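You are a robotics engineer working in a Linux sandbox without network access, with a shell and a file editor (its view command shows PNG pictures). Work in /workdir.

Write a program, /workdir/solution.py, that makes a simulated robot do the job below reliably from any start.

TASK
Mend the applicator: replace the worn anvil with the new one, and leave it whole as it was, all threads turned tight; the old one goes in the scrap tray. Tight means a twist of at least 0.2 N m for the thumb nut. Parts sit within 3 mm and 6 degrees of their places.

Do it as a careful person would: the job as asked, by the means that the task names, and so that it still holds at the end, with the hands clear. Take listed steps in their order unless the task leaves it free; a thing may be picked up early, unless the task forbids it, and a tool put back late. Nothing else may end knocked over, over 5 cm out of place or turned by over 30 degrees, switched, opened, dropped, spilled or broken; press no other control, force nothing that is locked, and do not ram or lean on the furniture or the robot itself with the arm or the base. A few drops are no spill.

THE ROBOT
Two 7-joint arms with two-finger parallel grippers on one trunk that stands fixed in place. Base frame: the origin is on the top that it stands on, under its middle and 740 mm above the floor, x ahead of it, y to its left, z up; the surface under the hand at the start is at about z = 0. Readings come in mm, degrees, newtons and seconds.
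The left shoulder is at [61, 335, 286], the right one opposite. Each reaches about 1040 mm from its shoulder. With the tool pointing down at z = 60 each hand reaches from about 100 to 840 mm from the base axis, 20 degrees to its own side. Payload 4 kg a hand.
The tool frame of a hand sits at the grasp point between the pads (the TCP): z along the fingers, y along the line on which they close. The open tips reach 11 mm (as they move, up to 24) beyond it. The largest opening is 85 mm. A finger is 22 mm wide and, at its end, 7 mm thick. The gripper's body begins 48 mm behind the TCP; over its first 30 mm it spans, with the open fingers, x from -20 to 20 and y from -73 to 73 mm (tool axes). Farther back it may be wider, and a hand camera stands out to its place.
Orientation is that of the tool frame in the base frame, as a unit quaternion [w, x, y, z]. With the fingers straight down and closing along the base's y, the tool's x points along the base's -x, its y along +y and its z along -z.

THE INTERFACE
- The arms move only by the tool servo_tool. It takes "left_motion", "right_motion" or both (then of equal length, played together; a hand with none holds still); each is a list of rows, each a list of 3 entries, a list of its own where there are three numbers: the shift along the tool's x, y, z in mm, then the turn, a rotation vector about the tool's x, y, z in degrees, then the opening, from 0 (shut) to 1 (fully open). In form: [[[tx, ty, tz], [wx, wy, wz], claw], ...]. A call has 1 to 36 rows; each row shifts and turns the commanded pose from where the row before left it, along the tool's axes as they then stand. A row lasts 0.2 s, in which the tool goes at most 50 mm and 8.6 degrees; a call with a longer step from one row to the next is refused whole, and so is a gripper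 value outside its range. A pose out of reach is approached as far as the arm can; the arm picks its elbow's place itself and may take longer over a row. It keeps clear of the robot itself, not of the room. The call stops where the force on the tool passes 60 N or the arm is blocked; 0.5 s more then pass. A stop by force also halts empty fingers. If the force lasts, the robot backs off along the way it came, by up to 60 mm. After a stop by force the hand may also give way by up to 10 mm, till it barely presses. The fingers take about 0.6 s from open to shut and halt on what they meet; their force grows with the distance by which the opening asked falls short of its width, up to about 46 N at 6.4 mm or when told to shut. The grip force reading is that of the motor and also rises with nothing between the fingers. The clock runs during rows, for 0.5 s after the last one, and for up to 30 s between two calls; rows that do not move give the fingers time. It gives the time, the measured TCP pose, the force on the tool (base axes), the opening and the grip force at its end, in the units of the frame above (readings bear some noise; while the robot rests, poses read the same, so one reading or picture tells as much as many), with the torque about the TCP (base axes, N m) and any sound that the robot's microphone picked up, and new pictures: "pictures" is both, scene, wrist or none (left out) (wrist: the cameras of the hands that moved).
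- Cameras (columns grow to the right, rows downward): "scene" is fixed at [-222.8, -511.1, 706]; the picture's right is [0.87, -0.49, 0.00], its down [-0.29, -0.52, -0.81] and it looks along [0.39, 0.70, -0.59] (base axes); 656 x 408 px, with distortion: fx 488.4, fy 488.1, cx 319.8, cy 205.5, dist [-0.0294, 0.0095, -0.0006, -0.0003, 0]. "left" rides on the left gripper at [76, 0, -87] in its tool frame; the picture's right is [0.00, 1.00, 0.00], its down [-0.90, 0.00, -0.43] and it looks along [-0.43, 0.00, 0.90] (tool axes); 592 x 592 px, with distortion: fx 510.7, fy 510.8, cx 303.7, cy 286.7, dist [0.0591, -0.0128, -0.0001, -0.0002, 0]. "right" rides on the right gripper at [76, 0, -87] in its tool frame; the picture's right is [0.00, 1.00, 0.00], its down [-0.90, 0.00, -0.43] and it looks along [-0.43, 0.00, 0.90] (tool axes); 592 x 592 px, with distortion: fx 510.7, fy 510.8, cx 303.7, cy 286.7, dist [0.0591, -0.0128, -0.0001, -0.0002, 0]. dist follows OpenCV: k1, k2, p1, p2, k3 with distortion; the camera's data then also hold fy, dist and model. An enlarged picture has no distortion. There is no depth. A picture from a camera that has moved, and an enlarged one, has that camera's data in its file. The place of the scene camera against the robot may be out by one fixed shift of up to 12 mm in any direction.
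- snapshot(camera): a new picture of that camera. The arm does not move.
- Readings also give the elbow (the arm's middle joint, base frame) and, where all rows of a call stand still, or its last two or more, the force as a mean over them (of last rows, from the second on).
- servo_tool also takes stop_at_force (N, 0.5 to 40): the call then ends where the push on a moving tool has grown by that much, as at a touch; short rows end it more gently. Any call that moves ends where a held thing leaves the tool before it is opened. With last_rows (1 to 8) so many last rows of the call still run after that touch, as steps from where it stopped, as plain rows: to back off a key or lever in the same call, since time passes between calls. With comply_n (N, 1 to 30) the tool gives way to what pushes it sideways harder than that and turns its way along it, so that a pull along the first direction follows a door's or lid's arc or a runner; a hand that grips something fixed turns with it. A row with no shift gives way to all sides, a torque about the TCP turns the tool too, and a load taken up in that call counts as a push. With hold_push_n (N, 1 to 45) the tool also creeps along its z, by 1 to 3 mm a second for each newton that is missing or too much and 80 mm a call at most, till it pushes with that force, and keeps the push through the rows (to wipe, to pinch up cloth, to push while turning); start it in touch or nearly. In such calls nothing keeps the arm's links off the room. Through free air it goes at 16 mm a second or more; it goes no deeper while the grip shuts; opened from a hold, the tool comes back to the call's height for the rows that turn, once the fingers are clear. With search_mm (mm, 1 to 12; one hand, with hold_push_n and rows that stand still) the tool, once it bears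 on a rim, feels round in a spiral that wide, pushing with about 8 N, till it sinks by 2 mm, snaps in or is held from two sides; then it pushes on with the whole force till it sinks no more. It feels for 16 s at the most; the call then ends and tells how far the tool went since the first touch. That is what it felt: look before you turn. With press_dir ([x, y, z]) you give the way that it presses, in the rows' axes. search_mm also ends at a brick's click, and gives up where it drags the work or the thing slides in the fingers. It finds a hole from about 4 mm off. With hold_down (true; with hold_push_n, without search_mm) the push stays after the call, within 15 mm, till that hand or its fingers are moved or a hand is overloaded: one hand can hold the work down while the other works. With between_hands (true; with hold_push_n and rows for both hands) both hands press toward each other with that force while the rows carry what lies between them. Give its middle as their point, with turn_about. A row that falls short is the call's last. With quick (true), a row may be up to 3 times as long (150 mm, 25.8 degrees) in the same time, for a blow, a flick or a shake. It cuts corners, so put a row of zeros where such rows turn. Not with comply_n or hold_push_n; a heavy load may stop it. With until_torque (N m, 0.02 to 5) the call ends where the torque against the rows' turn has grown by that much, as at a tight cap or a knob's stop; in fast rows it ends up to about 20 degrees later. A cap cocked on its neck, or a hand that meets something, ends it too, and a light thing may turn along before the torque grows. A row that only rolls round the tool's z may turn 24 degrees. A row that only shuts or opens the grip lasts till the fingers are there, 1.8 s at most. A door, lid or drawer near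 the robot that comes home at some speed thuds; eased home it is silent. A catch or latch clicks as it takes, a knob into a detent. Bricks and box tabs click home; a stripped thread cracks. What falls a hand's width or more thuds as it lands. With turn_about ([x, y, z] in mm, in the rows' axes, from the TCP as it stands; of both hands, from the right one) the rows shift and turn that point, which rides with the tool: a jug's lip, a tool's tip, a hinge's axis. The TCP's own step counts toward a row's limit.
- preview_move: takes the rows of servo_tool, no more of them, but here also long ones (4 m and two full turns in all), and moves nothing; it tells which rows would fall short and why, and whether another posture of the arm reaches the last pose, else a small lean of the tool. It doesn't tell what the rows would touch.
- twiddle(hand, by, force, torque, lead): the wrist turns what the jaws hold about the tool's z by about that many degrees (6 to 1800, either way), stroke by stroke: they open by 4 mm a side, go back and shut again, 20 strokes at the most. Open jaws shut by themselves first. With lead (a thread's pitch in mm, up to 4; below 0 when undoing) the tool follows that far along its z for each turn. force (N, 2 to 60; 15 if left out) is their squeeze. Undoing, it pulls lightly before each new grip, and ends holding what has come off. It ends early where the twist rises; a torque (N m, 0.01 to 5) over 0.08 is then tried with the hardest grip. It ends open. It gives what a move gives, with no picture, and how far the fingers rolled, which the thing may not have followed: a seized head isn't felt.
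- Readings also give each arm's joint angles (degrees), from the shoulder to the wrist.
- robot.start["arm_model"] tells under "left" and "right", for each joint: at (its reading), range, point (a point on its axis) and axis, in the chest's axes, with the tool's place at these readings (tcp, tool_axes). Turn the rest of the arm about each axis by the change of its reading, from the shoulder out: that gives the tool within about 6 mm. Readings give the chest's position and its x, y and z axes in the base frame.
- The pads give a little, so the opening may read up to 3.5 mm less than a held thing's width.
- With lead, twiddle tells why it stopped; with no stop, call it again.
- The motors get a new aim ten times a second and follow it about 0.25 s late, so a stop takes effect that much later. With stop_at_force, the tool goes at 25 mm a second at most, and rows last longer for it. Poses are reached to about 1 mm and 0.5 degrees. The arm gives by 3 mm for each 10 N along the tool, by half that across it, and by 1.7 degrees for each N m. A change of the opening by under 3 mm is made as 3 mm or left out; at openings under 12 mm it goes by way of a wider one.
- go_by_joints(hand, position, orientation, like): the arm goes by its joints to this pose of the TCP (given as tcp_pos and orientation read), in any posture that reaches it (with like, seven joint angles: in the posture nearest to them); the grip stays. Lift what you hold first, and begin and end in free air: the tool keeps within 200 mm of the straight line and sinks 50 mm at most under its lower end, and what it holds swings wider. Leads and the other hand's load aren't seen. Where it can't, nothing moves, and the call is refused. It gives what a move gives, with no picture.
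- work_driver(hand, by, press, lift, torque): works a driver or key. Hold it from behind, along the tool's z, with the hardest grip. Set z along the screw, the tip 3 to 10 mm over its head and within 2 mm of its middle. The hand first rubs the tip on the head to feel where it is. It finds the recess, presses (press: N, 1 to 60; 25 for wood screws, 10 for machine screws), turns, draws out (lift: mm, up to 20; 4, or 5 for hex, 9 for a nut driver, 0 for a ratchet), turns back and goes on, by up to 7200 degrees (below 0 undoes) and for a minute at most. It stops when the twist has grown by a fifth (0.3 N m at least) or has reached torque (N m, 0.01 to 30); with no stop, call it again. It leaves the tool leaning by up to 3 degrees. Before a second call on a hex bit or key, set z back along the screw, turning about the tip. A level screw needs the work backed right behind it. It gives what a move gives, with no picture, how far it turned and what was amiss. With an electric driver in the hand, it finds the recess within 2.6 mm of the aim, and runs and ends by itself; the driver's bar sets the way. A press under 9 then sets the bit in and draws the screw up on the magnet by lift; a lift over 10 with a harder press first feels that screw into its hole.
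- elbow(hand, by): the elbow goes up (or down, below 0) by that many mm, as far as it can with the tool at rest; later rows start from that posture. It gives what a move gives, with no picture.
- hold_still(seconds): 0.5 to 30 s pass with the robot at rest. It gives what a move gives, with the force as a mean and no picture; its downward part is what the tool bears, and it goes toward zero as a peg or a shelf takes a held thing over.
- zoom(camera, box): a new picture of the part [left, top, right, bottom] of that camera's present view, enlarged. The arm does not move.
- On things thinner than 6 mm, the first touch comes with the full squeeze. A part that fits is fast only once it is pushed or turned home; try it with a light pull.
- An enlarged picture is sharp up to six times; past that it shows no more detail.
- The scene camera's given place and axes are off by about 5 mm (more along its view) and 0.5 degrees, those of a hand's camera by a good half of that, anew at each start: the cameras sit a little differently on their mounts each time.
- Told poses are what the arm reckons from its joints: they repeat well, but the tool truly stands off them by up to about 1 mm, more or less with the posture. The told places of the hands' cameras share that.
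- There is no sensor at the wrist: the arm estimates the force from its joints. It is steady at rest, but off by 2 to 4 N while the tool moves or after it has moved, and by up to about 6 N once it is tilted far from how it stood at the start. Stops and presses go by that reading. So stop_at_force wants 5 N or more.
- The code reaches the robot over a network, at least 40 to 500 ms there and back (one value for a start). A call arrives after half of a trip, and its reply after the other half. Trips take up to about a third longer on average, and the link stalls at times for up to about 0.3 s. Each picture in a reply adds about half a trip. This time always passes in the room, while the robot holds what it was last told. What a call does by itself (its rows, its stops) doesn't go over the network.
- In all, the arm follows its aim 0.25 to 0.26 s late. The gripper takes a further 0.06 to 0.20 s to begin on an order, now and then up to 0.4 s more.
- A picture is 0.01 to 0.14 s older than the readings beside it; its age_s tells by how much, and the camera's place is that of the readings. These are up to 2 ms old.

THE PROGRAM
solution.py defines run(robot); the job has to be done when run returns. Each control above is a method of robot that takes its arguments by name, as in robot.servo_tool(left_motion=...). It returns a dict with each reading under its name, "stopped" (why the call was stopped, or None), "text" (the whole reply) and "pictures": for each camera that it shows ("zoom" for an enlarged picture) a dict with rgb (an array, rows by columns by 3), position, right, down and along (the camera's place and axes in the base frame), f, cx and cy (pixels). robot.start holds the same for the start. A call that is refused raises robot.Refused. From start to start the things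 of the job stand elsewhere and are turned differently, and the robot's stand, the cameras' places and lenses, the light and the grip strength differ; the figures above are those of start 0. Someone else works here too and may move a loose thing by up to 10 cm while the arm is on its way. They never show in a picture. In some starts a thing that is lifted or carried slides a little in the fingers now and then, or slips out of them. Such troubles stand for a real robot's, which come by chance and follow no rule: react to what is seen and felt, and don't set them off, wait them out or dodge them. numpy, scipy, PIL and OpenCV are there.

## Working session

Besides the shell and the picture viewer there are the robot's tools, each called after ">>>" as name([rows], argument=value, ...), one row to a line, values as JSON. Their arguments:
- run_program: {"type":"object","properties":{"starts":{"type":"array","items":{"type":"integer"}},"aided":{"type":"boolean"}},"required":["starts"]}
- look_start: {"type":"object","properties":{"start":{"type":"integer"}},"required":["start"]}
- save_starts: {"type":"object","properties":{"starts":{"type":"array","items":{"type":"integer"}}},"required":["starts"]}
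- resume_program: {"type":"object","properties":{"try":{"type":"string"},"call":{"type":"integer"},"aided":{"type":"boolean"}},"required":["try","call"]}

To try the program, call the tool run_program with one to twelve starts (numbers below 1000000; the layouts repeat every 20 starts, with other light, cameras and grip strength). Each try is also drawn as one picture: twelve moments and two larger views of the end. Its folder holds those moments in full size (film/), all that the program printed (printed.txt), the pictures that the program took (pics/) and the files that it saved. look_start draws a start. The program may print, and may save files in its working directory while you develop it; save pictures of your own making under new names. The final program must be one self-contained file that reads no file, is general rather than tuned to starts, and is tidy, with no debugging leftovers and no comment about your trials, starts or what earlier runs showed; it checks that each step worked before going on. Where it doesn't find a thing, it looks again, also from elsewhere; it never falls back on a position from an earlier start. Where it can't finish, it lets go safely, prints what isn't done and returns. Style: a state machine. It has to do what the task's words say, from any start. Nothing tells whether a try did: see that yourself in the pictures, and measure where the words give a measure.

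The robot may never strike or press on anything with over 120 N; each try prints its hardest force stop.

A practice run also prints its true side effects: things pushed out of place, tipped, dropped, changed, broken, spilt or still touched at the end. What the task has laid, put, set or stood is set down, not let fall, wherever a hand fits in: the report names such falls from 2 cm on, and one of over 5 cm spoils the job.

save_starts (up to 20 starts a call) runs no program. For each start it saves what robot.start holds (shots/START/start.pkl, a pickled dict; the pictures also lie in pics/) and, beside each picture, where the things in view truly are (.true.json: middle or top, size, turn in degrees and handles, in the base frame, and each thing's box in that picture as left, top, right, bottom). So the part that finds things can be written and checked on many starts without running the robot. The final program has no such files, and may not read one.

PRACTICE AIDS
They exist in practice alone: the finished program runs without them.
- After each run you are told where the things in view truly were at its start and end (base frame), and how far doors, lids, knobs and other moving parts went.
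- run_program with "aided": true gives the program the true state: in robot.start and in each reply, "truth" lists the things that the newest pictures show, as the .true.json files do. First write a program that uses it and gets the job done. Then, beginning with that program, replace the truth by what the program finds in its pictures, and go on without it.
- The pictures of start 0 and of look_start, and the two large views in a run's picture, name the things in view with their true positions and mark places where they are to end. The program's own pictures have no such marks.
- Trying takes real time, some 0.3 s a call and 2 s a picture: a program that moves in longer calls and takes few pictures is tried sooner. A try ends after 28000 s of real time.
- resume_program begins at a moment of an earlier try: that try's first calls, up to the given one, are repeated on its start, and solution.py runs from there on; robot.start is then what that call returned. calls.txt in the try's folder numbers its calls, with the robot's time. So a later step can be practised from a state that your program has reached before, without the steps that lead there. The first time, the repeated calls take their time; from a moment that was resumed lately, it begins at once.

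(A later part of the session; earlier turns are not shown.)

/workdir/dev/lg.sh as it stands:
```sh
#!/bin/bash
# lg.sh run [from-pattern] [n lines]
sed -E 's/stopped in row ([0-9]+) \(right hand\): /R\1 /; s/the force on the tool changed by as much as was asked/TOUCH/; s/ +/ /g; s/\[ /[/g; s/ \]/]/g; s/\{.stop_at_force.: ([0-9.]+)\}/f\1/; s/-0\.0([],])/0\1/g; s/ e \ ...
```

>>> run_program(starts=[43,55,46,59,45,47,42,56], aided=true)

```text
start 43: the program ran to its end; ended at 1455 s after 845 calls; force stops 0; side effects: none; picture: runs/016_start43/film.png
truly, at the start (base frame, mm): new anvil middle [98.0, -27.0, 22.0], turned -104.0 degrees; anvil keeper middle [118.0, 150.0, 45.0], turned -90.0 degrees; terminal guide middle [118.0, 150.0, 54.0], turned -90.0 degrees; applicator ram middle [147.0, 150.0, 92.0], turned -90.0 degrees; thumb nut middle [118.0, 204.0, 68.0], turned -90.0 degrees; thumb nut middle [118.0, 96.0, 68.0], turned -90.0 degrees; worn anvil middle [118.0, 150.0, 50.0], turned -90.0 degrees; scrap tray top [120.0, -170.0, 6.0], turned -90.0 degrees; leaflet middle [348.0, 21.0, 133.0], turned -97.0 degrees; applicator frame middle [140.0, 150.0, 53.0], turned -90.0 degrees
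truly, at the end (base frame, mm): new anvil middle [98.0, -27.0, 22.0], turned -104.0 degrees; anvil keeper middle [555.0, -75.0, 5.0], turned -90.0 degrees; terminal guide middle [540.0, -225.0, 4.0], turned -105.0 degrees; applicator ram middle [482.0, -164.0, 32.0], turned 180.0 degrees; thumb nut middle [466.0, -270.0, 11.0], turned -73.0 degrees; worn anvil middle [119.0, -172.0, 28.0], turned 164.0 degrees; scrap tray top [120.0, -170.0, 6.0], turned -90.0 degrees; leaflet middle [348.0, 21.0, 133.0], turned -97.0 degrees; applicator frame middle [140.0, 150.0, 53.0], turned -90.0 degrees; scrap tray middle [120.0, -170.0, 20.0], turned -90.0 degrees
release: the worn anvil is not where it was put
search: the worn anvil is not to be found
search: the worn anvil is not to be found
search: the worn anvil is not to be found
search: the worn anvil is not to be found
search: the worn anvil is not to be found
search: the worn anvil is not to be found
search: the worn anvil is not to be found
search: the worn anvil is not to be found
search: the worn anvil is not to be found
search: the worn anvil is not to be found
search: the worn anvil is not to be found
search: the worn anvil is not to be found
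search: the worn anvil is not to be found
search: the worn anvil is not to be found
search: the worn anvil is not to be found
search: the worn anvil is not to be found
search: the worn anvil is not to be found
search: the worn anvil is not to be found
search: the worn anvil is not to be found
search: the worn anvil is not to be found
Not done: the worn anvil is not in the scrap tray; the new anvil is not fitted; the keeper is not fitted; the guide is not fitted; the far nut is not fitted; the near nut is not fitted; the ram is not fitted.

start 55: the program ran to its end; ended at 1012 s after 508 calls; force stops 0; side effects: none; picture: runs/016_start55/film.png
truly, at the start (base frame, mm): new anvil middle [49.0, 161.0, 22.0], turned -81.0 degrees; anvil keeper middle [168.0, 150.0, 45.0], turned -90.0 degrees; terminal guide middle [168.0, 150.0, 54.0], turned -90.0 degrees; applicator ram middle [197.0, 150.0, 92.0], turned -90.0 degrees; thumb nut middle [168.0, 204.0, 68.0], turned -90.0 degrees; thumb nut middle [168.0, 96.0, 68.0], turned -90.0 degrees; worn anvil middle [168.0, 150.0, 50.0], turned -90.0 degrees; scrap tray top [170.0, -170.0, 6.0], turned -90.0 degrees; leaflet middle [427.0, 152.0, 133.0], turned -89.0 degrees; applicator frame middle [190.0, 150.0, 53.0], turned -90.0 degrees; scrap tray middle [170.0, -170.0, 20.0], turned -90.0 degrees
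truly, at the end (base frame, mm): new anvil middle [168.0, 150.0, 50.0], turned -90.0 degrees; anvil keeper middle [168.0, 150.0, 45.0], turned -90.0 degrees; terminal guide middle [168.0, 150.0, 54.0], turned -90.0 degrees; applicator ram middle [197.0, 150.0, 92.0], turned -90.0 degrees; thumb nut middle [168.0, 204.0, 68.0], turned -98.0 degrees; thumb nut middle [168.0, 96.0, 68.0], turned -89.0 degrees; worn anvil middle [171.0, -147.0, 28.0], turned 150.0 degrees; scrap tray top [170.0, -170.0, 6.0], turned -90.0 degrees; applicator frame middle [190.0, 150.0, 53.0], turned -90.0 degrees; leaflet middle [427.0, 152.0, 133.0], turned -89.0 degrees; scrap tray middle [170.0, -170.0, 20.0], turned -90.0 degrees
lift: the tool fell short by 12 mm and 0 degrees
recover: the tool fell short by 8 mm and 1 degrees
carry: stopped in row 3 (right hand): the held thing left the tool; the commanded pose is now the measured one
Done: the new anvil is in, both nuts are tight and the worn anvil is in the scrap tray.

start 46: the program ran to its end; ended at 1469 s after 841 calls; force stops 0; side effects: none; picture: runs/016_start46/film.png
truly, at the start (base frame, mm): new anvil middle [107.0, 6.0, 22.0], turned 17.0 degrees; anvil keeper middle [118.0, 150.0, 45.0], turned -90.0 degrees; terminal guide middle [118.0, 150.0, 54.0], turned -90.0 degrees; applicator ram middle [147.0, 150.0, 92.0], turned -90.0 degrees; thumb nut middle [118.0, 204.0, 68.0], turned -90.0 degrees; thumb nut middle [118.0, 96.0, 68.0], turned -90.0 degrees; worn anvil middle [118.0, 150.0, 50.0], turned -90.0 degrees; scrap tray top [120.0, -170.0, 6.0], turned -90.0 degrees; leaflet middle [444.0, 212.0, 133.0], turned -99.0 degrees; applicator frame middle [140.0, 150.0, 53.0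], turned -90.0 degrees
truly, at the end (base frame, mm): new anvil middle [107.0, 6.0, 22.0], turned 17.0 degrees; anvil keeper middle [315.0, -73.0, 5.0], turned -149.0 degrees; terminal guide middle [464.0, -149.0, 4.0], turned -74.0 degrees; applicator ram middle [376.0, -163.0, 32.0], turned -120.0 degrees; thumb nut middle [286.0, -163.0, 11.0], turned -77.0 degrees; thumb nut middle [346.0, -224.0, 11.0], turned -65.0 degrees; worn anvil middle [120.0, -156.0, 28.0], turned 135.0 degrees; scrap tray top [120.0, -170.0, 6.0], turned -90.0 degrees; applicator frame middle [140.0, 150.0, 53.0], turned -90.0 degrees; leaflet middle [444.0, 212.0, 133.0], turned -99.0 degrees; scrap tray middle [120.0, -170.0, 20.0], turned -90.0 degrees
release: the worn anvil is not where it was put
search: the worn anvil is not to be found
search: the worn anvil is not to be found
search: the worn anvil is not to be found
search: the worn anvil is not to be found
search: the worn anvil is not to be found
search: the worn anvil is not to be found
search: the worn anvil is not to be found
search: the worn anvil is not to be found
search: the worn anvil is not to be found
search: the worn anvil is not to be found
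search: the worn anvil is not to be found
search: the worn anvil is not to be found
search: the worn anvil is not to be found
search: the worn anvil is not to be found
search: the worn anvil is not to be found
search: the worn anvil is not to be found
search: the worn anvil is not to be found
search: the worn anvil is not to be found
search: the worn anvil is not to be found
search: the worn anvil is not to be found
Not done: the worn anvil is not in the scrap tray; the new anvil is not fitted; the keeper is not fitted; the guide is not fitted; the far nut is not fitted; the near nut is not fitted; the ram is not fitted.

start 59: the program ran to its end; ended at 728 s after 1318 calls; force stops 0; side effects: none; picture: runs/016_start59/film.png
truly, at the start (base frame, mm): new anvil middle [52.0, 112.0, 22.0], turned -76.0 degrees; anvil keeper middle [168.0, 200.0, 45.0], turned -90.0 degrees; terminal guide middle [168.0, 200.0, 54.0], turned -90.0 degrees; applicator ram middle [197.0, 200.0, 92.0], turned -90.0 degrees; thumb nut middle [168.0, 254.0, 68.0], turned -90.0 degrees; thumb nut middle [168.0, 146.0, 68.0], turned -90.0 degrees; worn anvil middle [168.0, 200.0, 50.0], turned -90.0 degrees; scrap tray top [170.0, -120.0, 6.0], turned -90.0 degrees; leaflet middle [384.0, 86.0, 133.0], turned -94.0 degrees; applicator frame middle [190.0, 200.0, 53.0], turned -90.0 degrees; scrap tray middle [170.0, -120.0, 20.0], turned -90.0 degrees
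truly, at the end (base frame, mm): new anvil middle [52.0, 112.0, 22.0], turned -76.0 degrees; anvil keeper middle [166.0, 197.0, 52.0], turned -88.0 degrees; terminal guide middle [166.0, 196.0, 61.0], turned -88.0 degrees; applicator ram middle [316.0, -256.0, 32.0], turned 105.0 degrees; thumb nut middle [163.0, 249.0, 88.0], turned -88.0 degrees; thumb nut middle [407.0, -285.0, 11.0], turned -64.0 degrees; worn anvil middle [165.0, 197.0, 57.0], turned -88.0 degrees; scrap tray top [170.0, -120.0, 6.0], turned -90.0 degrees; leaflet middle [384.0, 86.0, 133.0], turned -94.0 degrees; applicator frame middle [188.0, 198.0, 60.0], turned -88.0 degrees; scrap tray middle [170.0, -120.0, 20.0], turned -90.0 degrees
lift: the tool fell short by 13 mm and 0 degrees
recover: the tool fell short by 10 mm and 1 degrees
carry: stopped in row 4 (right hand): the arm was blocked; the commanded pose is now the measured one
carry: stopped in row 5 (right hand): the arm was blocked; the commanded pose is now the measured one
carry: the hand cannot bring the far nut to the bench
carry: the hand cannot bring the far nut to the bench
carry: the hand cannot bring the far nut to the bench
carry: the hand cannot bring the far nut to the bench
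carry: the hand cannot bring the far nut to the bench
carry: the hand cannot bring the far nut to the bench
carry: the hand cannot bring the far nut to the bench
carry: the hand cannot bring the far nut to the bench
carry: the hand cannot bring the far nut to the bench
carry: the hand cannot bring the far nut to the bench
carry: the hand cannot bring the far nut to the bench
carry: the hand cannot bring the far nut to the bench
carry: the hand cannot bring the far nut to the bench
carry: the hand cannot bring the far nut to the bench
carry: the hand cannot bring the far nut to the bench
carry: the hand cannot bring the far nut to the bench
carry: the hand cannot bring the far nut to the bench
Not done: the worn anvil is not in the scrap tray; the new anvil is not fitted; the far nut is not fitted; the near nut is not fitted; the ram is not fitted.

start 45: the program ran to its end; ended at 1372 s after 1188 calls; force stops 0; side effects: none; picture: runs/016_start45/film.png
truly, at the start (base frame, mm): new anvil middle [12.0, 255.0, 22.0], turned -69.0 degrees; anvil keeper middle [168.0, 200.0, 45.0], turned -90.0 degrees; terminal guide middle [168.0, 200.0, 54.0], turned -90.0 degrees; applicator ram middle [197.0, 200.0, 92.0], turned -90.0 degrees; thumb nut middle [168.0, 254.0, 68.0], turned -90.0 degrees; thumb nut middle [168.0, 146.0, 68.0], turned -90.0 degrees; worn anvil middle [168.0, 200.0, 50.0], turned -90.0 degrees; scrap tray top [170.0, -120.0, 6.0], turned -90.0 degrees; leaflet middle [436.0, 186.0, 133.0], turned -101.0 degrees; applicator frame middle [190.0, 200.0, 53.0], turned -90.0 degrees; scrap tray middle [170.0, -120.0, 20.0], turned -90.0 degrees
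truly, at the end (base frame, mm): new anvil middle [12.0, 255.0, 22.0], turned -69.0 degrees; anvil keeper middle [168.0, 200.0, 45.0], turned -90.0 degrees; terminal guide middle [168.0, 200.0, 54.0], turned -90.0 degrees; thumb nut middle [168.0, 146.0, 68.0], turned -90.0 degrees; scrap tray top [170.0, -120.0, 6.0], turned -90.0 degrees; applicator frame middle [190.0, 200.0, 53.0], turned -90.0 degrees; leaflet middle [436.0, 186.0, 133.0], turned -101.0 degrees; scrap tray middle [170.0, -120.0, 20.0], turned -90.0 degrees
approach: the new anvil is not where it was
search: stopped in row 10 (right hand): the arm was blocked (upper arm on something outside); the commanded pose is now the measured one
approach: the new anvil is not where it was
approach: the new anvil is not where it was
approach: the new anvil is not where it was
approach: the new anvil is not where it was
approach: the new anvil is not where it was
search: stopped in row 13 (right hand): the arm was blocked (upper arm on something outside); the commanded pose is now the measured one
approach: the new anvil is not where it was
approach: the new anvil is not where it was
approach: the new anvil is not where it was
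approach: the new anvil is not where it was
approach: the new anvil is not where it was
approach: the new anvil is not where it was
plan: no grasp of the new anvil has room
approach: the new anvil is not where it was
plan: no grasp of the new anvil has room
approach: the new anvil is not where it was
approach: the new anvil is not where it was
plan: no grasp of the new anvil has room
approach: the new anvil is not where it was
Not done: the worn anvil is not in the scrap tray; the new anvil is not fitted.

start 47: the program ran to its end; ended at 1050 s after 606 calls; force stops 0; side effects: none; picture: runs/016_start47/film.png
truly, at the start (base frame, mm): anvil keeper middle [68.0, 150.0, 45.0], turned -90.0 degrees; terminal guide middle [68.0, 150.0, 54.0], turned -90.0 degrees; applicator ram middle [97.0, 150.0, 92.0], turned -90.0 degrees; thumb nut middle [68.0, 204.0, 68.0], turned -90.0 degrees; thumb nut middle [68.0, 96.0, 68.0], turned -90.0 degrees; worn anvil middle [68.0, 150.0, 50.0], turned -90.0 degrees; scrap tray top [70.0, -170.0, 6.0], turned -90.0 degrees; leaflet middle [332.0, 264.0, 133.0], turned -76.0 degrees; applicator frame middle [90.0, 150.0, 53.0], turned -90.0 degrees
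truly, at the end (base frame, mm): new anvil middle [68.0, 150.0, 50.0], turned 90.0 degrees; anvil keeper middle [68.0, 150.0, 45.0], turned -90.0 degrees; terminal guide middle [68.0, 150.0, 54.0], turned -90.0 degrees; applicator ram middle [374.0, -165.0, 32.0], turned -121.0 degrees; thumb nut middle [69.0, 204.0, 68.0], turned -60.0 degrees; thumb nut middle [346.0, -225.0, 11.0], turned -24.0 degrees; worn anvil middle [70.0, -166.0, 28.0], turned 149.0 degrees; scrap tray top [70.0, -170.0, 6.0], turned -90.0 degrees; applicator frame middle [90.0, 150.0, 53.0], turned -90.0 degrees; leaflet middle [332.0, 264.0, 133.0], turned -76.0 degrees
lift: the tool fell short by 14 mm and 1 degrees
recover: stopped in row 5 (right hand): the held thing left the tool; the commanded pose is now the measured one
lift: the tool fell short by 12 mm and 0 degrees
recover: the tool fell short by 8 mm and 2 degrees
carry: stopped in row 4 (right hand): the held thing left the tool; the commanded pose is now the measured one
lift: stopped in row 4 (right hand): the held thing left the tool; the commanded pose is now the measured one
tighten: the far nut does not get tight
search: the far nut is not to be found
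search: the far nut is not to be found
search: the far nut is not to be found
search: the far nut is not to be found
search: the far nut is not to be found
search: the far nut is not to be found
search: the far nut is not to be found
search: the far nut is not to be found
search: the far nut is not to be found
search: the far nut is not to be found
search: the far nut is not to be found
search: the far nut is not to be found
search: the far nut is not to be found
search: the far nut is not to be found
give_up: no clear way leads to the next pose
Not done: the far nut is not fitted; the near nut is not fitted; the ram is not fitted.

start 42: the program ran to its end; ended at 1682 s after 998 calls; force stops 0; side effects: ap frame was pushed out of place; picture: runs/016_start42/film.png
truly, at the start (base frame, mm): new anvil middle [45.0, 119.0, 22.0], turned 90.0 degrees; anvil keeper middle [168.0, 200.0, 45.0], turned -90.0 degrees; terminal guide middle [168.0, 200.0, 54.0], turned -90.0 degrees; applicator ram middle [197.0, 200.0, 92.0], turned -90.0 degrees; thumb nut middle [168.0, 254.0, 68.0], turned -90.0 degrees; thumb nut middle [168.0, 146.0, 68.0], turned -90.0 degrees; worn anvil middle [168.0, 200.0, 50.0], turned -90.0 degrees; scrap tray top [170.0, -120.0, 6.0], turned -90.0 degrees; leaflet middle [457.0, 202.0, 133.0], turned -81.0 degrees; scrap tray middle [170.0, -120.0, 20.0], turned -90.0 degrees; applicator frame middle [190.0, 200.0, 53.0], turned -90.0 degrees
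truly, at the end (base frame, mm): new anvil middle [45.0, 119.0, 22.0], turned 90.0 degrees; anvil keeper middle [316.0, -58.0, 5.0], turned -105.0 degrees; terminal guide middle [466.0, -224.0, 4.0], turned -105.0 degrees; applicator ram middle [375.0, -163.0, 32.0], turned -121.0 degrees; thumb nut middle [434.0, -116.0, 11.0], turned -95.0 degrees; thumb nut middle [346.0, -224.0, 11.0], turned -64.0 degrees; worn anvil middle [166.0, 223.0, 62.0], turned -98.0 degrees; scrap tray top [170.0, -120.0, 6.0], turned -90.0 degrees; applicator frame middle [188.0, 219.0, 65.0], turned -98.0 degrees; scrap tray middle [170.0, -120.0, 20.0], turned -90.0 degrees; leaflet middle [457.0, 202.0, 133.0], turned -81.0 degrees
lift: the tool fell short by 13 mm and 0 degrees
recover: the tool fell short by 12 mm and 2 degrees
recover: the tool fell short by 8 mm and 1 degrees
recover: stopped in row 2 (right hand): the arm was blocked; the commanded pose is now the measured one
carry: stopped in row 6 (right hand): the held thing left the tool; the commanded pose is now the measured one
lift: stopped in row 10 (right hand): the arm was blocked; the commanded pose is now the measured one
approach: the guide is not where it was
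approach: the keeper is not where it was
search: the keeper is not to be found
search: the keeper is not to be found
search: the keeper is not to be found
search: the keeper is not to be found
search: the keeper is not to be found
search: the keeper is not to be found
search: the keeper is not to be found
approach: the worn anvil is not where it was
search: the worn anvil is not to be found
search: the worn anvil is not to be found
search: the worn anvil is not to be found
search: the worn anvil is not to be found
search: the worn anvil is not to be found
Not done: the worn anvil is not in the scrap tray; the new anvil is not fitted; the keeper is not fitted; the guide is not fitted; the far nut is not fitted; the near nut is not fitted; the ram is not fitted.

start 56: the program ran to its end; ended at 1431 s after 821 calls; force stops 0; side effects: none; picture: runs/016_start56/film.png
truly, at the start (base frame, mm): new anvil middle [128.0, -3.0, 22.0], turned 9.0 degrees; anvil keeper middle [168.0, 150.0, 45.0], turned -90.0 degrees; terminal guide middle [168.0, 150.0, 54.0], turned -90.0 degrees; applicator ram middle [197.0, 150.0, 92.0], turned -90.0 degrees; thumb nut middle [168.0, 204.0, 68.0], turned -90.0 degrees; thumb nut middle [168.0, 96.0, 68.0], turned -90.0 degrees; worn anvil middle [168.0, 150.0, 50.0], turned -90.0 degrees; scrap tray top [170.0, -170.0, 6.0], turned -90.0 degrees; leaflet middle [452.0, 204.0, 133.0], turned -83.0 degrees; applicator frame middle [190.0, 150.0, 53.0], turned -90.0 degrees; scrap tray middle [170.0, -170.0, 20.0], turned -90.0 degrees
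truly, at the end (base frame, mm): new anvil middle [128.0, -3.0, 22.0], turned 9.0 degrees; anvil keeper middle [301.0, -58.0, 5.0], turned -90.0 degrees; terminal guide middle [450.0, -238.0, 4.0], turned -120.0 degrees; applicator ram middle [374.0, -163.0, 32.0], turned -121.0 degrees; thumb nut middle [450.0, -133.0, 11.0], turned -64.0 degrees; thumb nut middle [345.0, -224.0, 11.0], turned -64.0 degrees; worn anvil middle [172.0, -158.0, 28.0], turned 134.0 degrees; scrap tray top [170.0, -170.0, 6.0], turned -90.0 degrees; applicator frame middle [190.0, 150.0, 53.0], turned -90.0 degrees; leaflet middle [452.0, 204.0, 133.0], turned -83.0 degrees; scrap tray middle [170.0, -170.0, 20.0], turned -90.0 degrees
release: the worn anvil is not where it was put
search: the worn anvil is not to be found
search: the worn anvil is not to be found
search: the worn anvil is not to be found
search: the worn anvil is not to be found
search: the worn anvil is not to be found
search: the worn anvil is not to be found
search: the worn anvil is not to be found
search: the worn anvil is not to be found
search: the worn anvil is not to be found
search: the worn anvil is not to be found
search: the worn anvil is not to be found
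search: the worn anvil is not to be found
search: the worn anvil is not to be found
search: the worn anvil is not to be found
search: the worn anvil is not to be found
search: the worn anvil is not to be found
search: the worn anvil is not to be found
search: the worn anvil is not to be found
search: the worn anvil is not to be found
search: the worn anvil is not to be found
Not done: the worn anvil is not in the scrap tray; the new anvil is not fitted; the keeper is not fitted; the guide is not fitted; the far nut is not fitted; the near nut is not fitted; the ram is not fitted.
```

```bash
cd /workdir && grep -n "==\|!!" runs/016_start55/log.txt | head -40 | cut -c1-150; W=170 dev/lg.sh 016_start55 "== unscrew" 75
```

```text
1:== prepare None -> None (call 0, real 0)
5:== survey None -> None (call 3, real 13)
66:== choose None -> None (call 57, real 211)
67:== plan ram -> bench (call 57, real 211)
69:== approach ram -> bench (call 59, real 213)
77:== take ram -> bench (call 62, real 223)
81:== lift ram -> bench (call 64, real 230)
88:== carry ram -> bench (call 67, real 247)
91:== set_down ram -> bench (call 70, real 258)
98:== release ram -> bench (call 73, real 269)
105:== choose ram -> bench (call 76, real 276)
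107:== plan near nut -> bench (call 76, real 276)
109:== approach near nut -> bench (call 78, real 278)
117:== take near nut -> bench (call 81, real 286)
121:== unscrew near nut -> bench (call 83, real 293)
148:== lift near nut -> bench (call 110, real 626)
155:== carry near nut -> bench (call 113, real 636)
158:== set_down near nut -> bench (call 116, real 651)
165:== release near nut -> bench (call 119, real 662)
172:== choose near nut -> bench (call 122, real 670)
174:== plan far nut -> bench (call 122, real 670)
176:== approach far nut -> bench (call 124, real 672)
184:== take far nut -> bench (call 127, real 681)
188:== unscrew far nut -> bench (call 129, real 688)
213:== lift far nut -> bench (call 154, real 1166)
217:!! SETBACK lift the tool fell short by 12 mm and 0 degrees
218:== recover far nut -> bench (call 156, real 1183)
222:!! SETBACK recover the tool fell short by 8 mm and 1 degrees
223:== recover far nut -> bench (call 158, real 1201)
227:== carry far nut -> bench (call 160, real 1216)
230:!! SETBACK carry stopped in row 3 (right hand): the held thing left the tool; the commanded pose is now the measured one
231:== recover far nut -> bench (call 163, real 1230)
236:== search far nut -> bench (call 166, real 1236)
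262:== choose far nut -> bench (call 176, real 1274)
264:== plan far nut -> bench (call 176, real 1274)
266:== approach far nut -> bench (call 178, real 1286)
274:== take far nut -> bench (call 181, real 1293)
278:== unscrew far nut -> bench (call 183, real 1299)
283:== lift far nut -> bench (call 188, real 1342)
290:== carry far nut -> bench (call 191, real 1354)
== unscrew near nut -> bench (call 83, real 293)
 TRUE [168.0, 96.0, 68.0] 0.0 0 mine [168.5 96.9 70.5]
 #86 t136 servo8 [168.4 96.4 92. 0.1 -0. -221.9] F [0.8 1.3 0.6] Tz -0.07 w 33.3 0.1 j [95 35 29 106 -24 44 -96] 
 #87 t140 servo17 [167.5 96.1 92.8 -0.1 -0.1 -29.8] F [0.6 -0.7 1.] Tz -0.06 w 25.8 44.3 j [60 36 -24 104 20 44 56] 
 #88 t144 servo17 [168.3 96. 93.4 -0. 0.3 -222.2] F [0.5 1.5 -0.2] Tz 0.01 w 32.6 0.0 j [95 35 29 106 -24 45 -96] 
 #89 t149 servo17 [167.9 95.8 93.7 -0.1 0. -29.7] F [-0.5 -0.6 3.6] Tz -0.13 w 25.5 16.8 j [60 36 -24 104 20 44 57] 
 #90 t153 servo17 [168.2 95.5 94.1 -0. -0.1 -221.8] F [0.4 0.5 0.7] Tz -0.25 w 32.6 0.1 j [96 35 30 106 -24 45 -95] 
 #91 t158 servo17 [168. 95.7 94.6 -0. -0.1 -29.9] F [0.3 -1.3 3.7] Tz 0.02 w 25.8 16.9 j [60 36 -23 104 20 44 56] 
 #92 t162 servo17 [168.3 96.2 94.7 0.1 0.1 -222.3] F [0.5 -1.2 0.1] Tz -0.03 w 32.6 0.2 j [95 35 29 106 -24 45 -96] 
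 #93 t166 servo17 [167.6 96. 95.2 -0.2 -0.2 -29.7] F [-0.5 -0.4 4.] Tz -0.08 w 25.5 16.9 j [60 36 -23 104 20 44 57] 
 #94 t171 servo17 [167.6 96.3 95.5 -0.1 0. -222.3] F [0. -0.6 1.] Tz -0.20 w 32.6 0.1 j [96 35 29 106 -23 45 -96] 
 #95 t175 servo17 [168.2 95.5 95.9 -0.1 -0.2 -30.] F [-1.6 0.4 3.7] Tz -0.15 w 25.8 17.3 j [60 36 -23 104 19 44 57] 
 #96 t180 servo17 [167.9 95.9 95.9 -0. -0.1 -222.2] F [1. 0.7 0.5] Tz -0.20 w 33.3 0.0 j [96 35 29 106 -23 45 -96] 
 #97 t184 servo17 [167.8 95.8 96.6 0. 0.1 -29.9] F [1. -0.7 3.3] Tz -0.12 w 25.5 16.7 j [60 35 -23 104 19 44 57] 
 #98 t188 servo17 [167.6 96.3 96.7 -0.4 -0.1 -221.9] F [0.1 -0.4 0.8] Tz -0.02 w 32.6 0.1 j [96 35 29 105 -23 46 -96] 
 #99 t193 servo17 [168.2 95.9 97.5 -0.1 -0.1 -29.7] F [-1.3 -0.7 3.6] Tz -0.15 w 25.8 16.8 j [60 35 -23 104 19 45 57] 
 #100 t197 servo17 [167.4 95.7 97.2 -0.1 0.1 -222.5] F [0.3 1.5 1.2] Tz 0.06 w 32.6 0.1 j [95 35 29 106 -23 46 -96] 
 #101 t202 servo17 [168.1 95.8 98. -0.1 -0.1 -29.7] F [-0.1 -0.7 3.3] Tz -0.13 w 25.5 17.0 j [60 35 -24 104 19 45 57] 
 #102 t206 servo17 [167.6 96.4 98.2 0. -0. -222.1] F [-1. 0.7 2.] Tz -0.14 w 32.6 0.0 j [95 35 29 106 -23 45 -96] 
 #103 t211 servo17 [167.6 96.3 98.7 0.2 0.2 -29.8] F [-2.6 1.1 2.9] Tz 0.00 w 25.8 16.9 j [60 35 -24 104 19 44 57] 
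 #104 t215 servo17 [168.1 95.9 98.7 0.2 0.2 -222.1] F [0. 0.9 0.7] Tz -0.15 w 33.3 0.1 j [95 34 29 106 -23 45 -96] 
 #105 t220 servo17 [167.9 95.9 99.4 -0.1 -0.2 -29.5] F [-0.2 -0.5 3.4] Tz -0.01 w 25.5 16.9 j [60 35 -23 104 19 45 57] 
 #106 t224 servo17 [167.8 96. 99.3 -0. -0.1 -222.2] F [0. -0.1 0.9] Tz 0.03 w 32.6 0.0 j [96 35 29 106 -23 46 -97] 
 #107 t228 servo17 [168.3 95.9 100.1 -0.1 -0.1 -29.7] F [0.5 0.3 1.] Tz -0.03 w 25.8 16.6 j [59 35 -24 104 20 45 57] 
 #108 t232 servo17 [167.9 96.2 100.3 0.1 0.1 -222.1] F [0.7 -0.1 1.3] Tz -0.06 w 32.6 0.1 j [96 34 30 106 -23 46 -96] 
 #109 t237 servo17 [167.7 96. 100.6 -0.3 -0.2 -29.7] F [0.3 0.5 0.2] Tz -0.05 w 25.5 17.0 j [59 35 -24 104 20 45 56] 
 #110 t238 servo2 f10 [168.4 96.6 104.9 -0.3 -0.2 -30.] F [-0.2 -0.5 0.4] Tz -0.13 w 25.5 17.1 j [59 35 -24 103 20 46 56] 
== lift near nut -> bench (call 110, real 626)
 TRUE [168.0, 96.0, 68.0] 0.0 0 mine [168.5 96.9 82.8]
 #111 t239 servo1 [168.4 96.6 104.6 -0.3 -0.2 -29.9] F [0. 0. 0.1] Tz -0.11 w 25.5 41.4 j [59 35 -24 103 20 46 56] 
 #112 t240 servo2 f30 [168.1 95.8 113.2 -0.3 -0.2 -29.9] F [0.1 0.5 0.7] Tz -0.23 w 25.5 41.8 j [59 34 -25 103 19 47 57] 
 #113 zoom [190, 262, 412, 485]
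 fit NUT sup 0.84 moved [0.59, -0.06, 0.8] [0.02, -0.07, 0.01] -> [168.2 96.3 79.6] yaw 120.02 tilt [-0.2 0.4]
 fit NUT sup 0.83 moved [0.3, -0.06, 1.14] [0.03, -0.34, 0.05] -> [168.5 96.2 79.2] yaw 119.98 tilt [-0.4 0.6]
== carry near nut -> bench (call 113, real 636)
 TRUE [168.0, 96.0, 89.0] 144.0 0 mine [168.2 96.4 90.3]
 #116 t247 servo22 [343.6 -240.1 56.7 0.1 -0.1 -150.] F [0.7 0.4 0.8] Tz -0.21 w 25.5 41.5 j [21 27 5 133 -6 20 20] 
== set_down near nut -> bench (call 116, real 651)
 TRUE [168.0, 96.0, 89.0] 144.0 0 mine [168.2 96.4 90.3]
 #117 zoom [190, 259, 411, 480]
 fit NUT sup 0.87 moved [-0.12, -0.01, 0.13] [-0.01, -0.15, -0.02] -> [344.1 -239.1 23.1] yaw -0.00 tilt [0.1 -0.1]
 fit NUT sup 0.86 moved [-0.28, -0.01, 0.3] [-0.02, -0.39, -0.14] -> [343.9 -239.2 22.9] yaw 0.12 tilt [0.3 0.]
 #118 t248 servo2 [344.6 -240.5 57.1 0.1 -0.1 -150.] F [0.7 0.5 0.5] Tz -0.15 w 25.5 41.9 j [21 27 5 133 -6 20 20] 
 #119 t251 servo6 f8 [344.4 -240.9 34.8 0.2 0.1 -150.] F [0. -0.4 2.6] Tz -0.13 w 25.5 41.7 j [20 31 3 134 -7 15 20] R6 TOUCH; the commanded pose now lies on the row's li
== release near nut -> bench (call 119, real 662)
 TRUE [344.0, -240.0, 33.0] 24.0 0 mine [344.1 -239.1 33.8]
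 #120 t252 servo1 [344.9 -240.7 34.8 0.1 -0.1 -150.] F [0.4 -0.2 1.6] Tz -0.10 w 33.7 0.1 j [20 31 3 134 -7 15 20] 
 #121 t254 servo4 [344.7 -240.6 79.8 0.1 -0.1 -150.] F [0.5 -0.3 1.] Tz -0.17 w 33.7 0.0 j [21 23 5 132 -5 25 19] 
 #122 zoom [216, 206, 384, 374]
 fit NUT sup 0.71 moved [0.34, 0.16, 0.98] [0, 0.01, 0.72] -> [345.3 -239.8 1.] yaw 0.72 tilt [0. 0.]
 agree 0.98
== choose near nut -> bench (call 122, real 670)
 TRUE [345.0, -241.0, 11.0] 24.0 0 mine [345.3 -239.8 11.7]
== plan far nut -> bench (call 122, real 670)
 TRUE [168.0, 204.0, 68.0] 0.0 0 mine [167.9 204.7 70.]
== approach far nut -> bench (call 124, real 672)
 TRUE [168.0, 204.0, 68.0] 0.0 0 mine [167.9 204.7 70.]
 #126 t259 servo16 [167.4 203.6 137.1 0. -0.1 -149.6] F [0.8 0. 1.] Tz 0.04 w 33.7 0.0 j [78 40 -1 80 1 60 -48] 
 #127 zoom [117, 112, 484, 478]
 fit ? sup 0.50 moved [-0.14, 0.08, 0.45] [-0.02, -0.01, -0.1] -> [190.1 150.7 1.1] yaw -0.03 tilt [-0. 0.]
 fit NUT sup 0.70 moved [0.29, 0.16, 0.68] [0, 0.03, 0.04] -> [168.4 204.9 59.8] yaw 0.01 tilt [0. 0.]
 agree 0.98
 fit NUT sup 0.71 moved [0.64, 0.4, 1.43] [0.39, 0.03, 0.13] -> [168.8 205.2 60.5] yaw 0.10 tilt [0. -0.4]
== take far nut -> bench (call 127, real 681)
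 TRUE [168.0, 204.0, 68.0] 0.0 0 mine [168.4 204.9 70.5]
 #128 t262 servo3 [168.9 204.5 120.7 0. -0.1 -150.1] F [0.8 -0.1 1.3] Tz -0.03 w 33.7 0.1 j [78 42 -1 81 1 57 -49] 
 #129 t264 servo6 f12 [168.6 204.3 92.3 -0.1 -0.1 -150.1] F [-0.2 0.3 1.5] Tz 0.06 w 33.7 0.0 j [78 44 -1 82 1 54 -49] 
== unscrew far nut -> bench (call 129, real 688)
 TRUE [168.0, 204.0, 68.0] 0.0 0 mine [168.4 204.9 70.5]
 #132 t266 servo8 [168.5 204.5 92.6 -0. 0.3 -222.3] F [0.5 -0.4 0.7] Tz -0.02 w 33.7 0.0 j [88 45 18 83 -16 55 -109] 
 #133 t271 servo17 [167.9 204.2 93.1 -0. -0.1 -29.9] F [-0.8 -5.1 2.3] Tz -0.24 w 25.8 44.0 j [61 49 -32 82 28 58 51] 
 #134 t276 servo17 [168.4 204.5 93. 0. 0.4 -222.5] F [0.9 0.2 0.4] Tz -0.26 w 32.6 0.1 j [88 44 17 83 -15 55 -109] 
 #135 t280 servo17 [167.5 204.2 93.6 0.2 -0.1 -29.9] F [-2.1 -0.6 2.8] Tz -0.19 w 25.5 17.1 j [61 49 -33 82 29 58 50] 
 #136 t285 servo17 [167.9 204.6 93.6 -0.1 0. -222.2] F [0.6 0. -0.2] Tz -0.07 w 32.6 0.0 j [88 44 17 83 -14 55 -110] 
 #137 t289 servo17 [168. 204.1 94.4 -0.2 0.3 -29.9] F [0.8 -3. 1.5] Tz -0.08 w 25.8 16.8 j [60 49 -34 81 29 59 50] 
```

```bash
cd /workdir && W=200 dev/lg.sh 016_start55 "#149 " 24 | sed 's/ j \[[^]]*\]//'; W=200 dev/lg.sh 016_start55 "#183 " 10 | sed 's/ j \[[^]]*\]//'; for r in 59 47 42; do echo RUN $r; grep -B9 -m1 "SETBACK lift" runs/016_start$r/log.txt | sed -E 's/ +/ /g; s/ j \[.*e \[[^]]*\]//' | cut -c1-170; done
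```

```text
 #149 t345 servo17 [168.1 204.2 98.8 -0.3 -0.1 -29.9] F [-1.2 -3. 3.7] Tz -0.14 w 25.8 17.3 
 #150 t350 servo17 [168.6 204.4 98.7 -0.2 0.2 -222.5] F [0.8 -0.6 1.] Tz -0.04 w 33.3 0.0 
 #151 t354 servo17 [168.2 204.1 99.4 -0.3 0.2 -30.] F [-1.8 -3. 3.5] Tz -0.13 w 25.5 17.0 
 #152 t359 servo17 [168.5 204.6 99.7 0.3 0. -222.5] F [0.4 -0.2 1.4] Tz -0.15 w 32.6 0.1 
 #153 t363 servo17 [168.2 204. 100.7 -0.2 0.2 -30.3] F [-2.1 -3.7 3.9] Tz -0.14 w 25.8 17.1 
 #154 t364 servo2 f10 [168.2 204. 100.7 -0.2 0.2 -30.3] F [-2. -0.9 -8.] Tz -0.12 w 25.8 16.8 
== lift far nut -> bench (call 154, real 1166)
 TRUE [168.0, 204.0, 68.0] 0.0 0 mine [168.4 204.9 82.1]
 #155 t366 servo1 [168.2 204.1 100.8 -0.3 0.2 -30.2] F [-2.3 -1.6 -10.3] Tz -0.13 w 25.8 41.6 
 #156 t367 servo2 f30 [168.1 203.6 101.7 -0.3 0.3 -30.2] F [-1.3 1.5 -24.] Tz -0.11 w 25.8 41.7 
!! SETBACK lift the tool fell short by 12 mm and 0 degrees
== recover far nut -> bench (call 156, real 1183)
 TRUE [168.0, 204.0, 68.0] 0.0 0 mine [168.4 204.9 82.1]
 #157 t368 servo1 [168.2 203.2 102.1 -0.3 0.2 -30.2] F [-0.6 1.1 -24.] Tz -0.07 w 25.8 41.5 
 #158 t369 servo4 f30 [169. 199.2 112.3 -1. 0.4 -30.3] F [1.5 -3.5 -28.8] Tz -0.29 w 26.5 43.2 
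!! SETBACK recover the tool fell short by 8 mm and 1 degrees
== recover far nut -> bench (call 158, real 1201)
 TRUE [168.0, 204.0, 68.0] 0.0 0 mine [168. 203.5 79.4]
 #159 t370 servo1 [169.2 199.2 112.5 -1. 0.3 -30.4] F [1.7 -3.6 -28.8] Tz -0.29 w 26.5 42.3 
 #160 t371 servo2 f30 [168.2 197. 119.1 -1.9 0.8 -30.3] F [3. -3. -28.5] Tz -0.17 w 25.8 43.3 
== carry far nut -> bench (call 160, real 1216)
 TRUE [168.0, 204.0, 68.0] 0.0 0 mine [168.9 198.8 90.]
 #163 t374 servo27 [168.3 210. 201.7 1.8 -0.5 -30.1] F [0.8 1.3 1.7] Tz -0.06 w 0.0 35.0 R3 the held thing left the tool; the commanded pose is now the measured one
!! SETBACK carry R3 the held thing left the tool; the commanded pose is now the measured one
 #183 t410 servo6 f12 [168.9 204.8 99.8 -0.1 -0. -148.7] F [0.9 0.2 1.5] Tz -0.06 w 33.3 0.0 
== unscrew far nut -> bench (call 183, real 1299)
 TRUE [168.0, 203.0, 76.0] -45.0 0 mine [168.5 204.5 77.9]
 #186 t413 servo8 [169.1 204.7 99.9 0.2 -0.1 -220.9] F [0.5 0.5 1.1] Tz -0.04 w 33.3 0.0 
 #187 t418 servo17 [168.5 203.7 99.6 0.2 -0.2 -28.4] F [-1.6 -2.7 1.2] Tz 0.09 w 25.8 43.5 
 #188 t419 servo2 f10 [168.8 203.8 103.4 0. -0. -28.5] F [-1.4 -1.8 -1.2] Tz -0.24 w 25.8 43.7 
== lift far nut -> bench (call 188, real 1342)
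 TRUE [168.0, 203.0, 76.0] -45.0 0 mine [168.5 204.7 82.9]
 #189 t420 servo1 [168.8 203.9 103.4 0. -0. -28.5] F [-1.6 -2. -1.2] Tz -0.24 w 25.8 43.3 
 #190 t421 servo2 f30 [169.5 204.5 113.8 0.2 -0.2 -28.7] F [0.1 0.7 0.3] Tz -0.29 w 25.8 43.5 
RUN 59
 #168 t375 servo12 [ 168. 253.7 98.1 0. 0.1 -222.6] F [-0.4 0.1 0. ] Tz -0.16 w 33.1 0.1 
 #169 t378 servo12 [ 168.3 254. 99.1 0. -0. -101.9] F [ 0.8 -1.3 2.1] Tz -0.11 w 25.6 19.0 
 #170 t382 servo12 [ 168.6 253.9 98.8 0.1 -0. -222.3] F [-1.2 0.5 -0.8] Tz -0.05 w 32.9 0.1 
 #171 t385 servo12 [ 168.2 254. 99.5 -0.2 -0.1 -102.1] F [-0.2 -1.1 2.9] Tz -0.04 w 25.6 18.8 
 #172 t386 servo2 {'stop_at_force': 10} [ 168.3 254. 99.5 -0.3 -0.1 -102.3] F [ 0.3 3.1 -7.1] Tz 0.01 w 25.6 18.4 
== lift far nut -> bench (call 172, real 1248)
 TRUE [168.0, 254.0, 68.0] 0.0 0 mine [167.5 254. 81.5]
 #173 t387 servo1 [ 168.3 254. 99.6 -0.3 -0.1 -102.3] F [ 0.3 3.1 -7.6] Tz -0.02 w 25.6 38.6 
 #174 t388 servo2 {'stop_at_force': 30} [ 167.8 253.6 99.6 -0.4 0.1 -102.2] F [ 0.4 6.9 -21.6] Tz -0.01 w 25.6 38.3 
!! SETBACK lift the tool fell short by 13 mm and 0 degrees
RUN 47
 #108 t217 servo16 [ 68.7 96.6 97.9 0.1 0.2 -210.3] F [-1.1 -0.2 0.5] Tz 0.08 w 32.9 0.0 
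 #109 t221 servo16 [ 68.5 95.9 98.5 0. 0.1 -29.5] F [-1.3 -2. 2.3] Tz 0.14 w 25.7 18.1 
 #110 t225 servo16 [ 68.2 96.4 98.4 0.3 0.1 -210.5] F [ 1. 0.2 -1. ] Tz 0.07 w 32.9 0.1 
 #111 t229 servo16 [ 67.5 96.2 98.8 0.1 0.2 -29.8] F [-3.1 -0.2 0.9] Tz 0.04 w 25.7 17.7 
 #112 t230 servo2 {'stop_at_force': 10} [ 67.6 96.2 98.8 0.1 0.3 -29.5] F [-3.9 1.9 -8.3] Tz 0.08 w 25.7 17.4 
== lift near nut -> bench (call 112, real 631)
 TRUE [68.0, 96.0, 68.0] 0.0 0 mine [68.2 96.8 81.7]
 #113 t231 servo1 [ 67.7 96.1 98.9 0.1 0.6 -29.7] F [ -3.1 3.9 -10.6] Tz 0.12 w 25.1 43.9 
 #114 t232 servo2 {'stop_at_force': 30} [ 68.1 95.7 99. -0.2 0.4 -29.8] F [ -2.8 8.1 -27.8] Tz 0.07 w 25.7 43.9 
!! SETBACK lift the tool fell short by 14 mm and 1 degrees
RUN 42
 #169 t362 servo12 [ 167.8 253. 97.3 0.3 0. -222.6] F [ 0.3 -0.5 0.6] Tz 0.03 w 33.2 0.0 
 #170 t365 servo12 [ 168. 253.1 97.8 0.1 -0.1 -102.3] F [0.7 0.3 0.9] Tz 0.33 w 25.6 19.1 
 #171 t368 servo12 [ 167.7 253.8 97.9 0. -0. -222.6] F [-0.1 0.7 0.1] Tz 0.23 w 32.8 0.0 
 #172 t371 servo12 [ 167.8 252.7 98.5 -0.4 -0.3 -102. ] F [ 0.2 -2.6 3.9] Tz 0.32 w 25.6 19.1 
 #173 t372 servo2 {'stop_at_force': 10} [ 167.8 252.7 98.5 -0.3 -0.2 -102.3] F [ 1. 3.2 -7.9] Tz 0.37 w 25.6 19.1 
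== lift far nut -> bench (call 173, real 1230)
 TRUE [168.0, 254.0, 68.0] 0.0 0 mine [168.3 252.1 80.7]
 #174 t374 servo1 [ 167.8 252.7 98.6 -0.3 -0.1 -102.3] F [ 0.1 -0.7 -10.3] Tz 0.35 w 25.6 40.4 
 #175 t374 servo2 {'stop_at_force': 30} [ 167.6 252.5 98.6 -0.3 0. -102.2] F [ 0.9 4.3 -21.8] Tz 0.38 w 25.6 38.8 
!! SETBACK lift the tool fell short by 13 mm and 0 degrees
```

```bash
cd /workdir && for r in 43 46 56; do echo RUN $r; grep -B5 -A42 -m1 "SETBACK release" runs/016_start$r/log.txt | grep -v "servo\|elbow" | sed -E 's/ +/ /g; s/ j \[.*e \[[^]]*\]//' | cut -c1-150 | head -$([ $r = 43 ] && echo 40 || echo 7); done; grep -A6 "== release worn" runs/016_start55/log.txt runs/016_start47/log.txt | grep "fit\|agree\|zoom" | cut -c1-170
```

```text
RUN 43
 TRUE [119.0, -172.0, 83.0] -105.0 4 mine [ 118.5 -171.4 84.8]
 #259 zoom [188, 169, 420, 401]
 fit WORN_ANVIL sup 0.23 moved [1.69, 0.51, -0.29] [-0.01, 0.01, -0.36] -> [ 120.3 -171.2 7.8] yaw -105.45 tilt [-3.4 -0.1]
!! SETBACK release the worn anvil is not where it was put
== recover worn anvil -> tray (call 259, real 1564)
 TRUE [119.0, -172.0, 28.0] -106.0 0 mine [ 117.3 -171.7 29.5]
== search worn anvil -> tray (call 262, real 1573)
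 TRUE [119.0, -172.0, 28.0] -106.0 0 mine [ 117.3 -171.7 29.5]
 #265 zoom [0, 0, 591, 591]
 #268 zoom [0, 0, 591, 591]
 #271 zoom [0, 0, 591, 591]
 #274 zoom [0, 0, 591, 591]
 #277 zoom [0, 0, 591, 591]
 TEXT right hand out of reach, approached as far as the arm can: row 1
 #281 zoom [0, 0, 591, 591]
 #284 zoom [0, 0, 591, 591]
 #287 zoom [0, 0, 591, 591]
 #290 zoom [0, 0, 591, 591]
!! SETBACK search the worn anvil is not to be found
== recover worn anvil -> tray (call 290, real 1655)
 TRUE [119.0, -172.0, 28.0] -106.0 0 mine [ 117.3 -171.7 29.5]
== search worn anvil -> tray (call 292, real 1660)
 TRUE [119.0, -172.0, 28.0] -106.0 0 mine [ 117.3 -171.7 29.5]
 #295 zoom [0, 0, 591, 591]
 #298 zoom [0, 0, 591, 591]
 #301 zoom [0, 0, 591, 591]
 #304 zoom [0, 0, 591, 591]
RUN 46
 TRUE [122.0, -158.0, 90.0] -135.0 5 mine [ 122.1 -159.1 90.9]
 #256 zoom [187, 174, 423, 410]
 fit WORN_ANVIL sup 0.13 moved [2.97, 4.89, -0.19] [-0.0, -0.0, 0.58] -> [ 122.7 -152.1 12.8] yaw -135.37 tilt [ 2.6 -4.6]
!! SETBACK release the worn anvil is not where it was put
== recover worn anvil -> tray (call 256, real 1515)
 TRUE [120.0, -156.0, 28.0] -135.0 0 mine [ 120.7 -158.8 34.4]
== search worn anvil -> tray (call 259, real 1524)
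RUN 56
 TRUE [175.0, -159.0, 87.0] -136.0 5 mine [ 174.5 -160.1 86.6]
 #232 zoom [181, 184, 410, 412]
 fit WORN_ANVIL sup 0.23 moved [1.38, 3.89, -0.55] [-0.01, -0.0, -1.56] -> [ 173. -154.8 9.5] yaw -137.40 tilt [ 2.6 -3.8]
!! SETBACK release the worn anvil is not where it was put
== recover worn anvil -> tray (call 232, real 1370)
 TRUE [172.0, -158.0, 28.0] -136.0 0 mine [ 172.6 -160.2 31.5]
== search worn anvil -> tray (call 235, real 1378)
runs/016_start55/log.txt-  #260 zoom [185, 176, 411, 403]
runs/016_start55/log.txt-    fit WORN_ANVIL sup 0.31 moved [3.56, 2.01, -0.03] [0.01, 0.01, 1.02] -> [ 173.4 -145.1    8.5] yaw -118.91 tilt [-3.8 -0.6]
runs/016_start55/log.txt-    agree 0.53
runs/016_start47/log.txt-  #366 zoom [187, 182, 413, 408]
runs/016_start47/log.txt-    fit WORN_ANVIL sup 0.33 moved [1.57, 2.43, -1.32] [-0.01, -0.01, -0.31] -> [  71.4 -163.3    9. ] yaw -120.64 tilt [0.6 0.6]
runs/016_start47/log.txt-    agree 0.36
```

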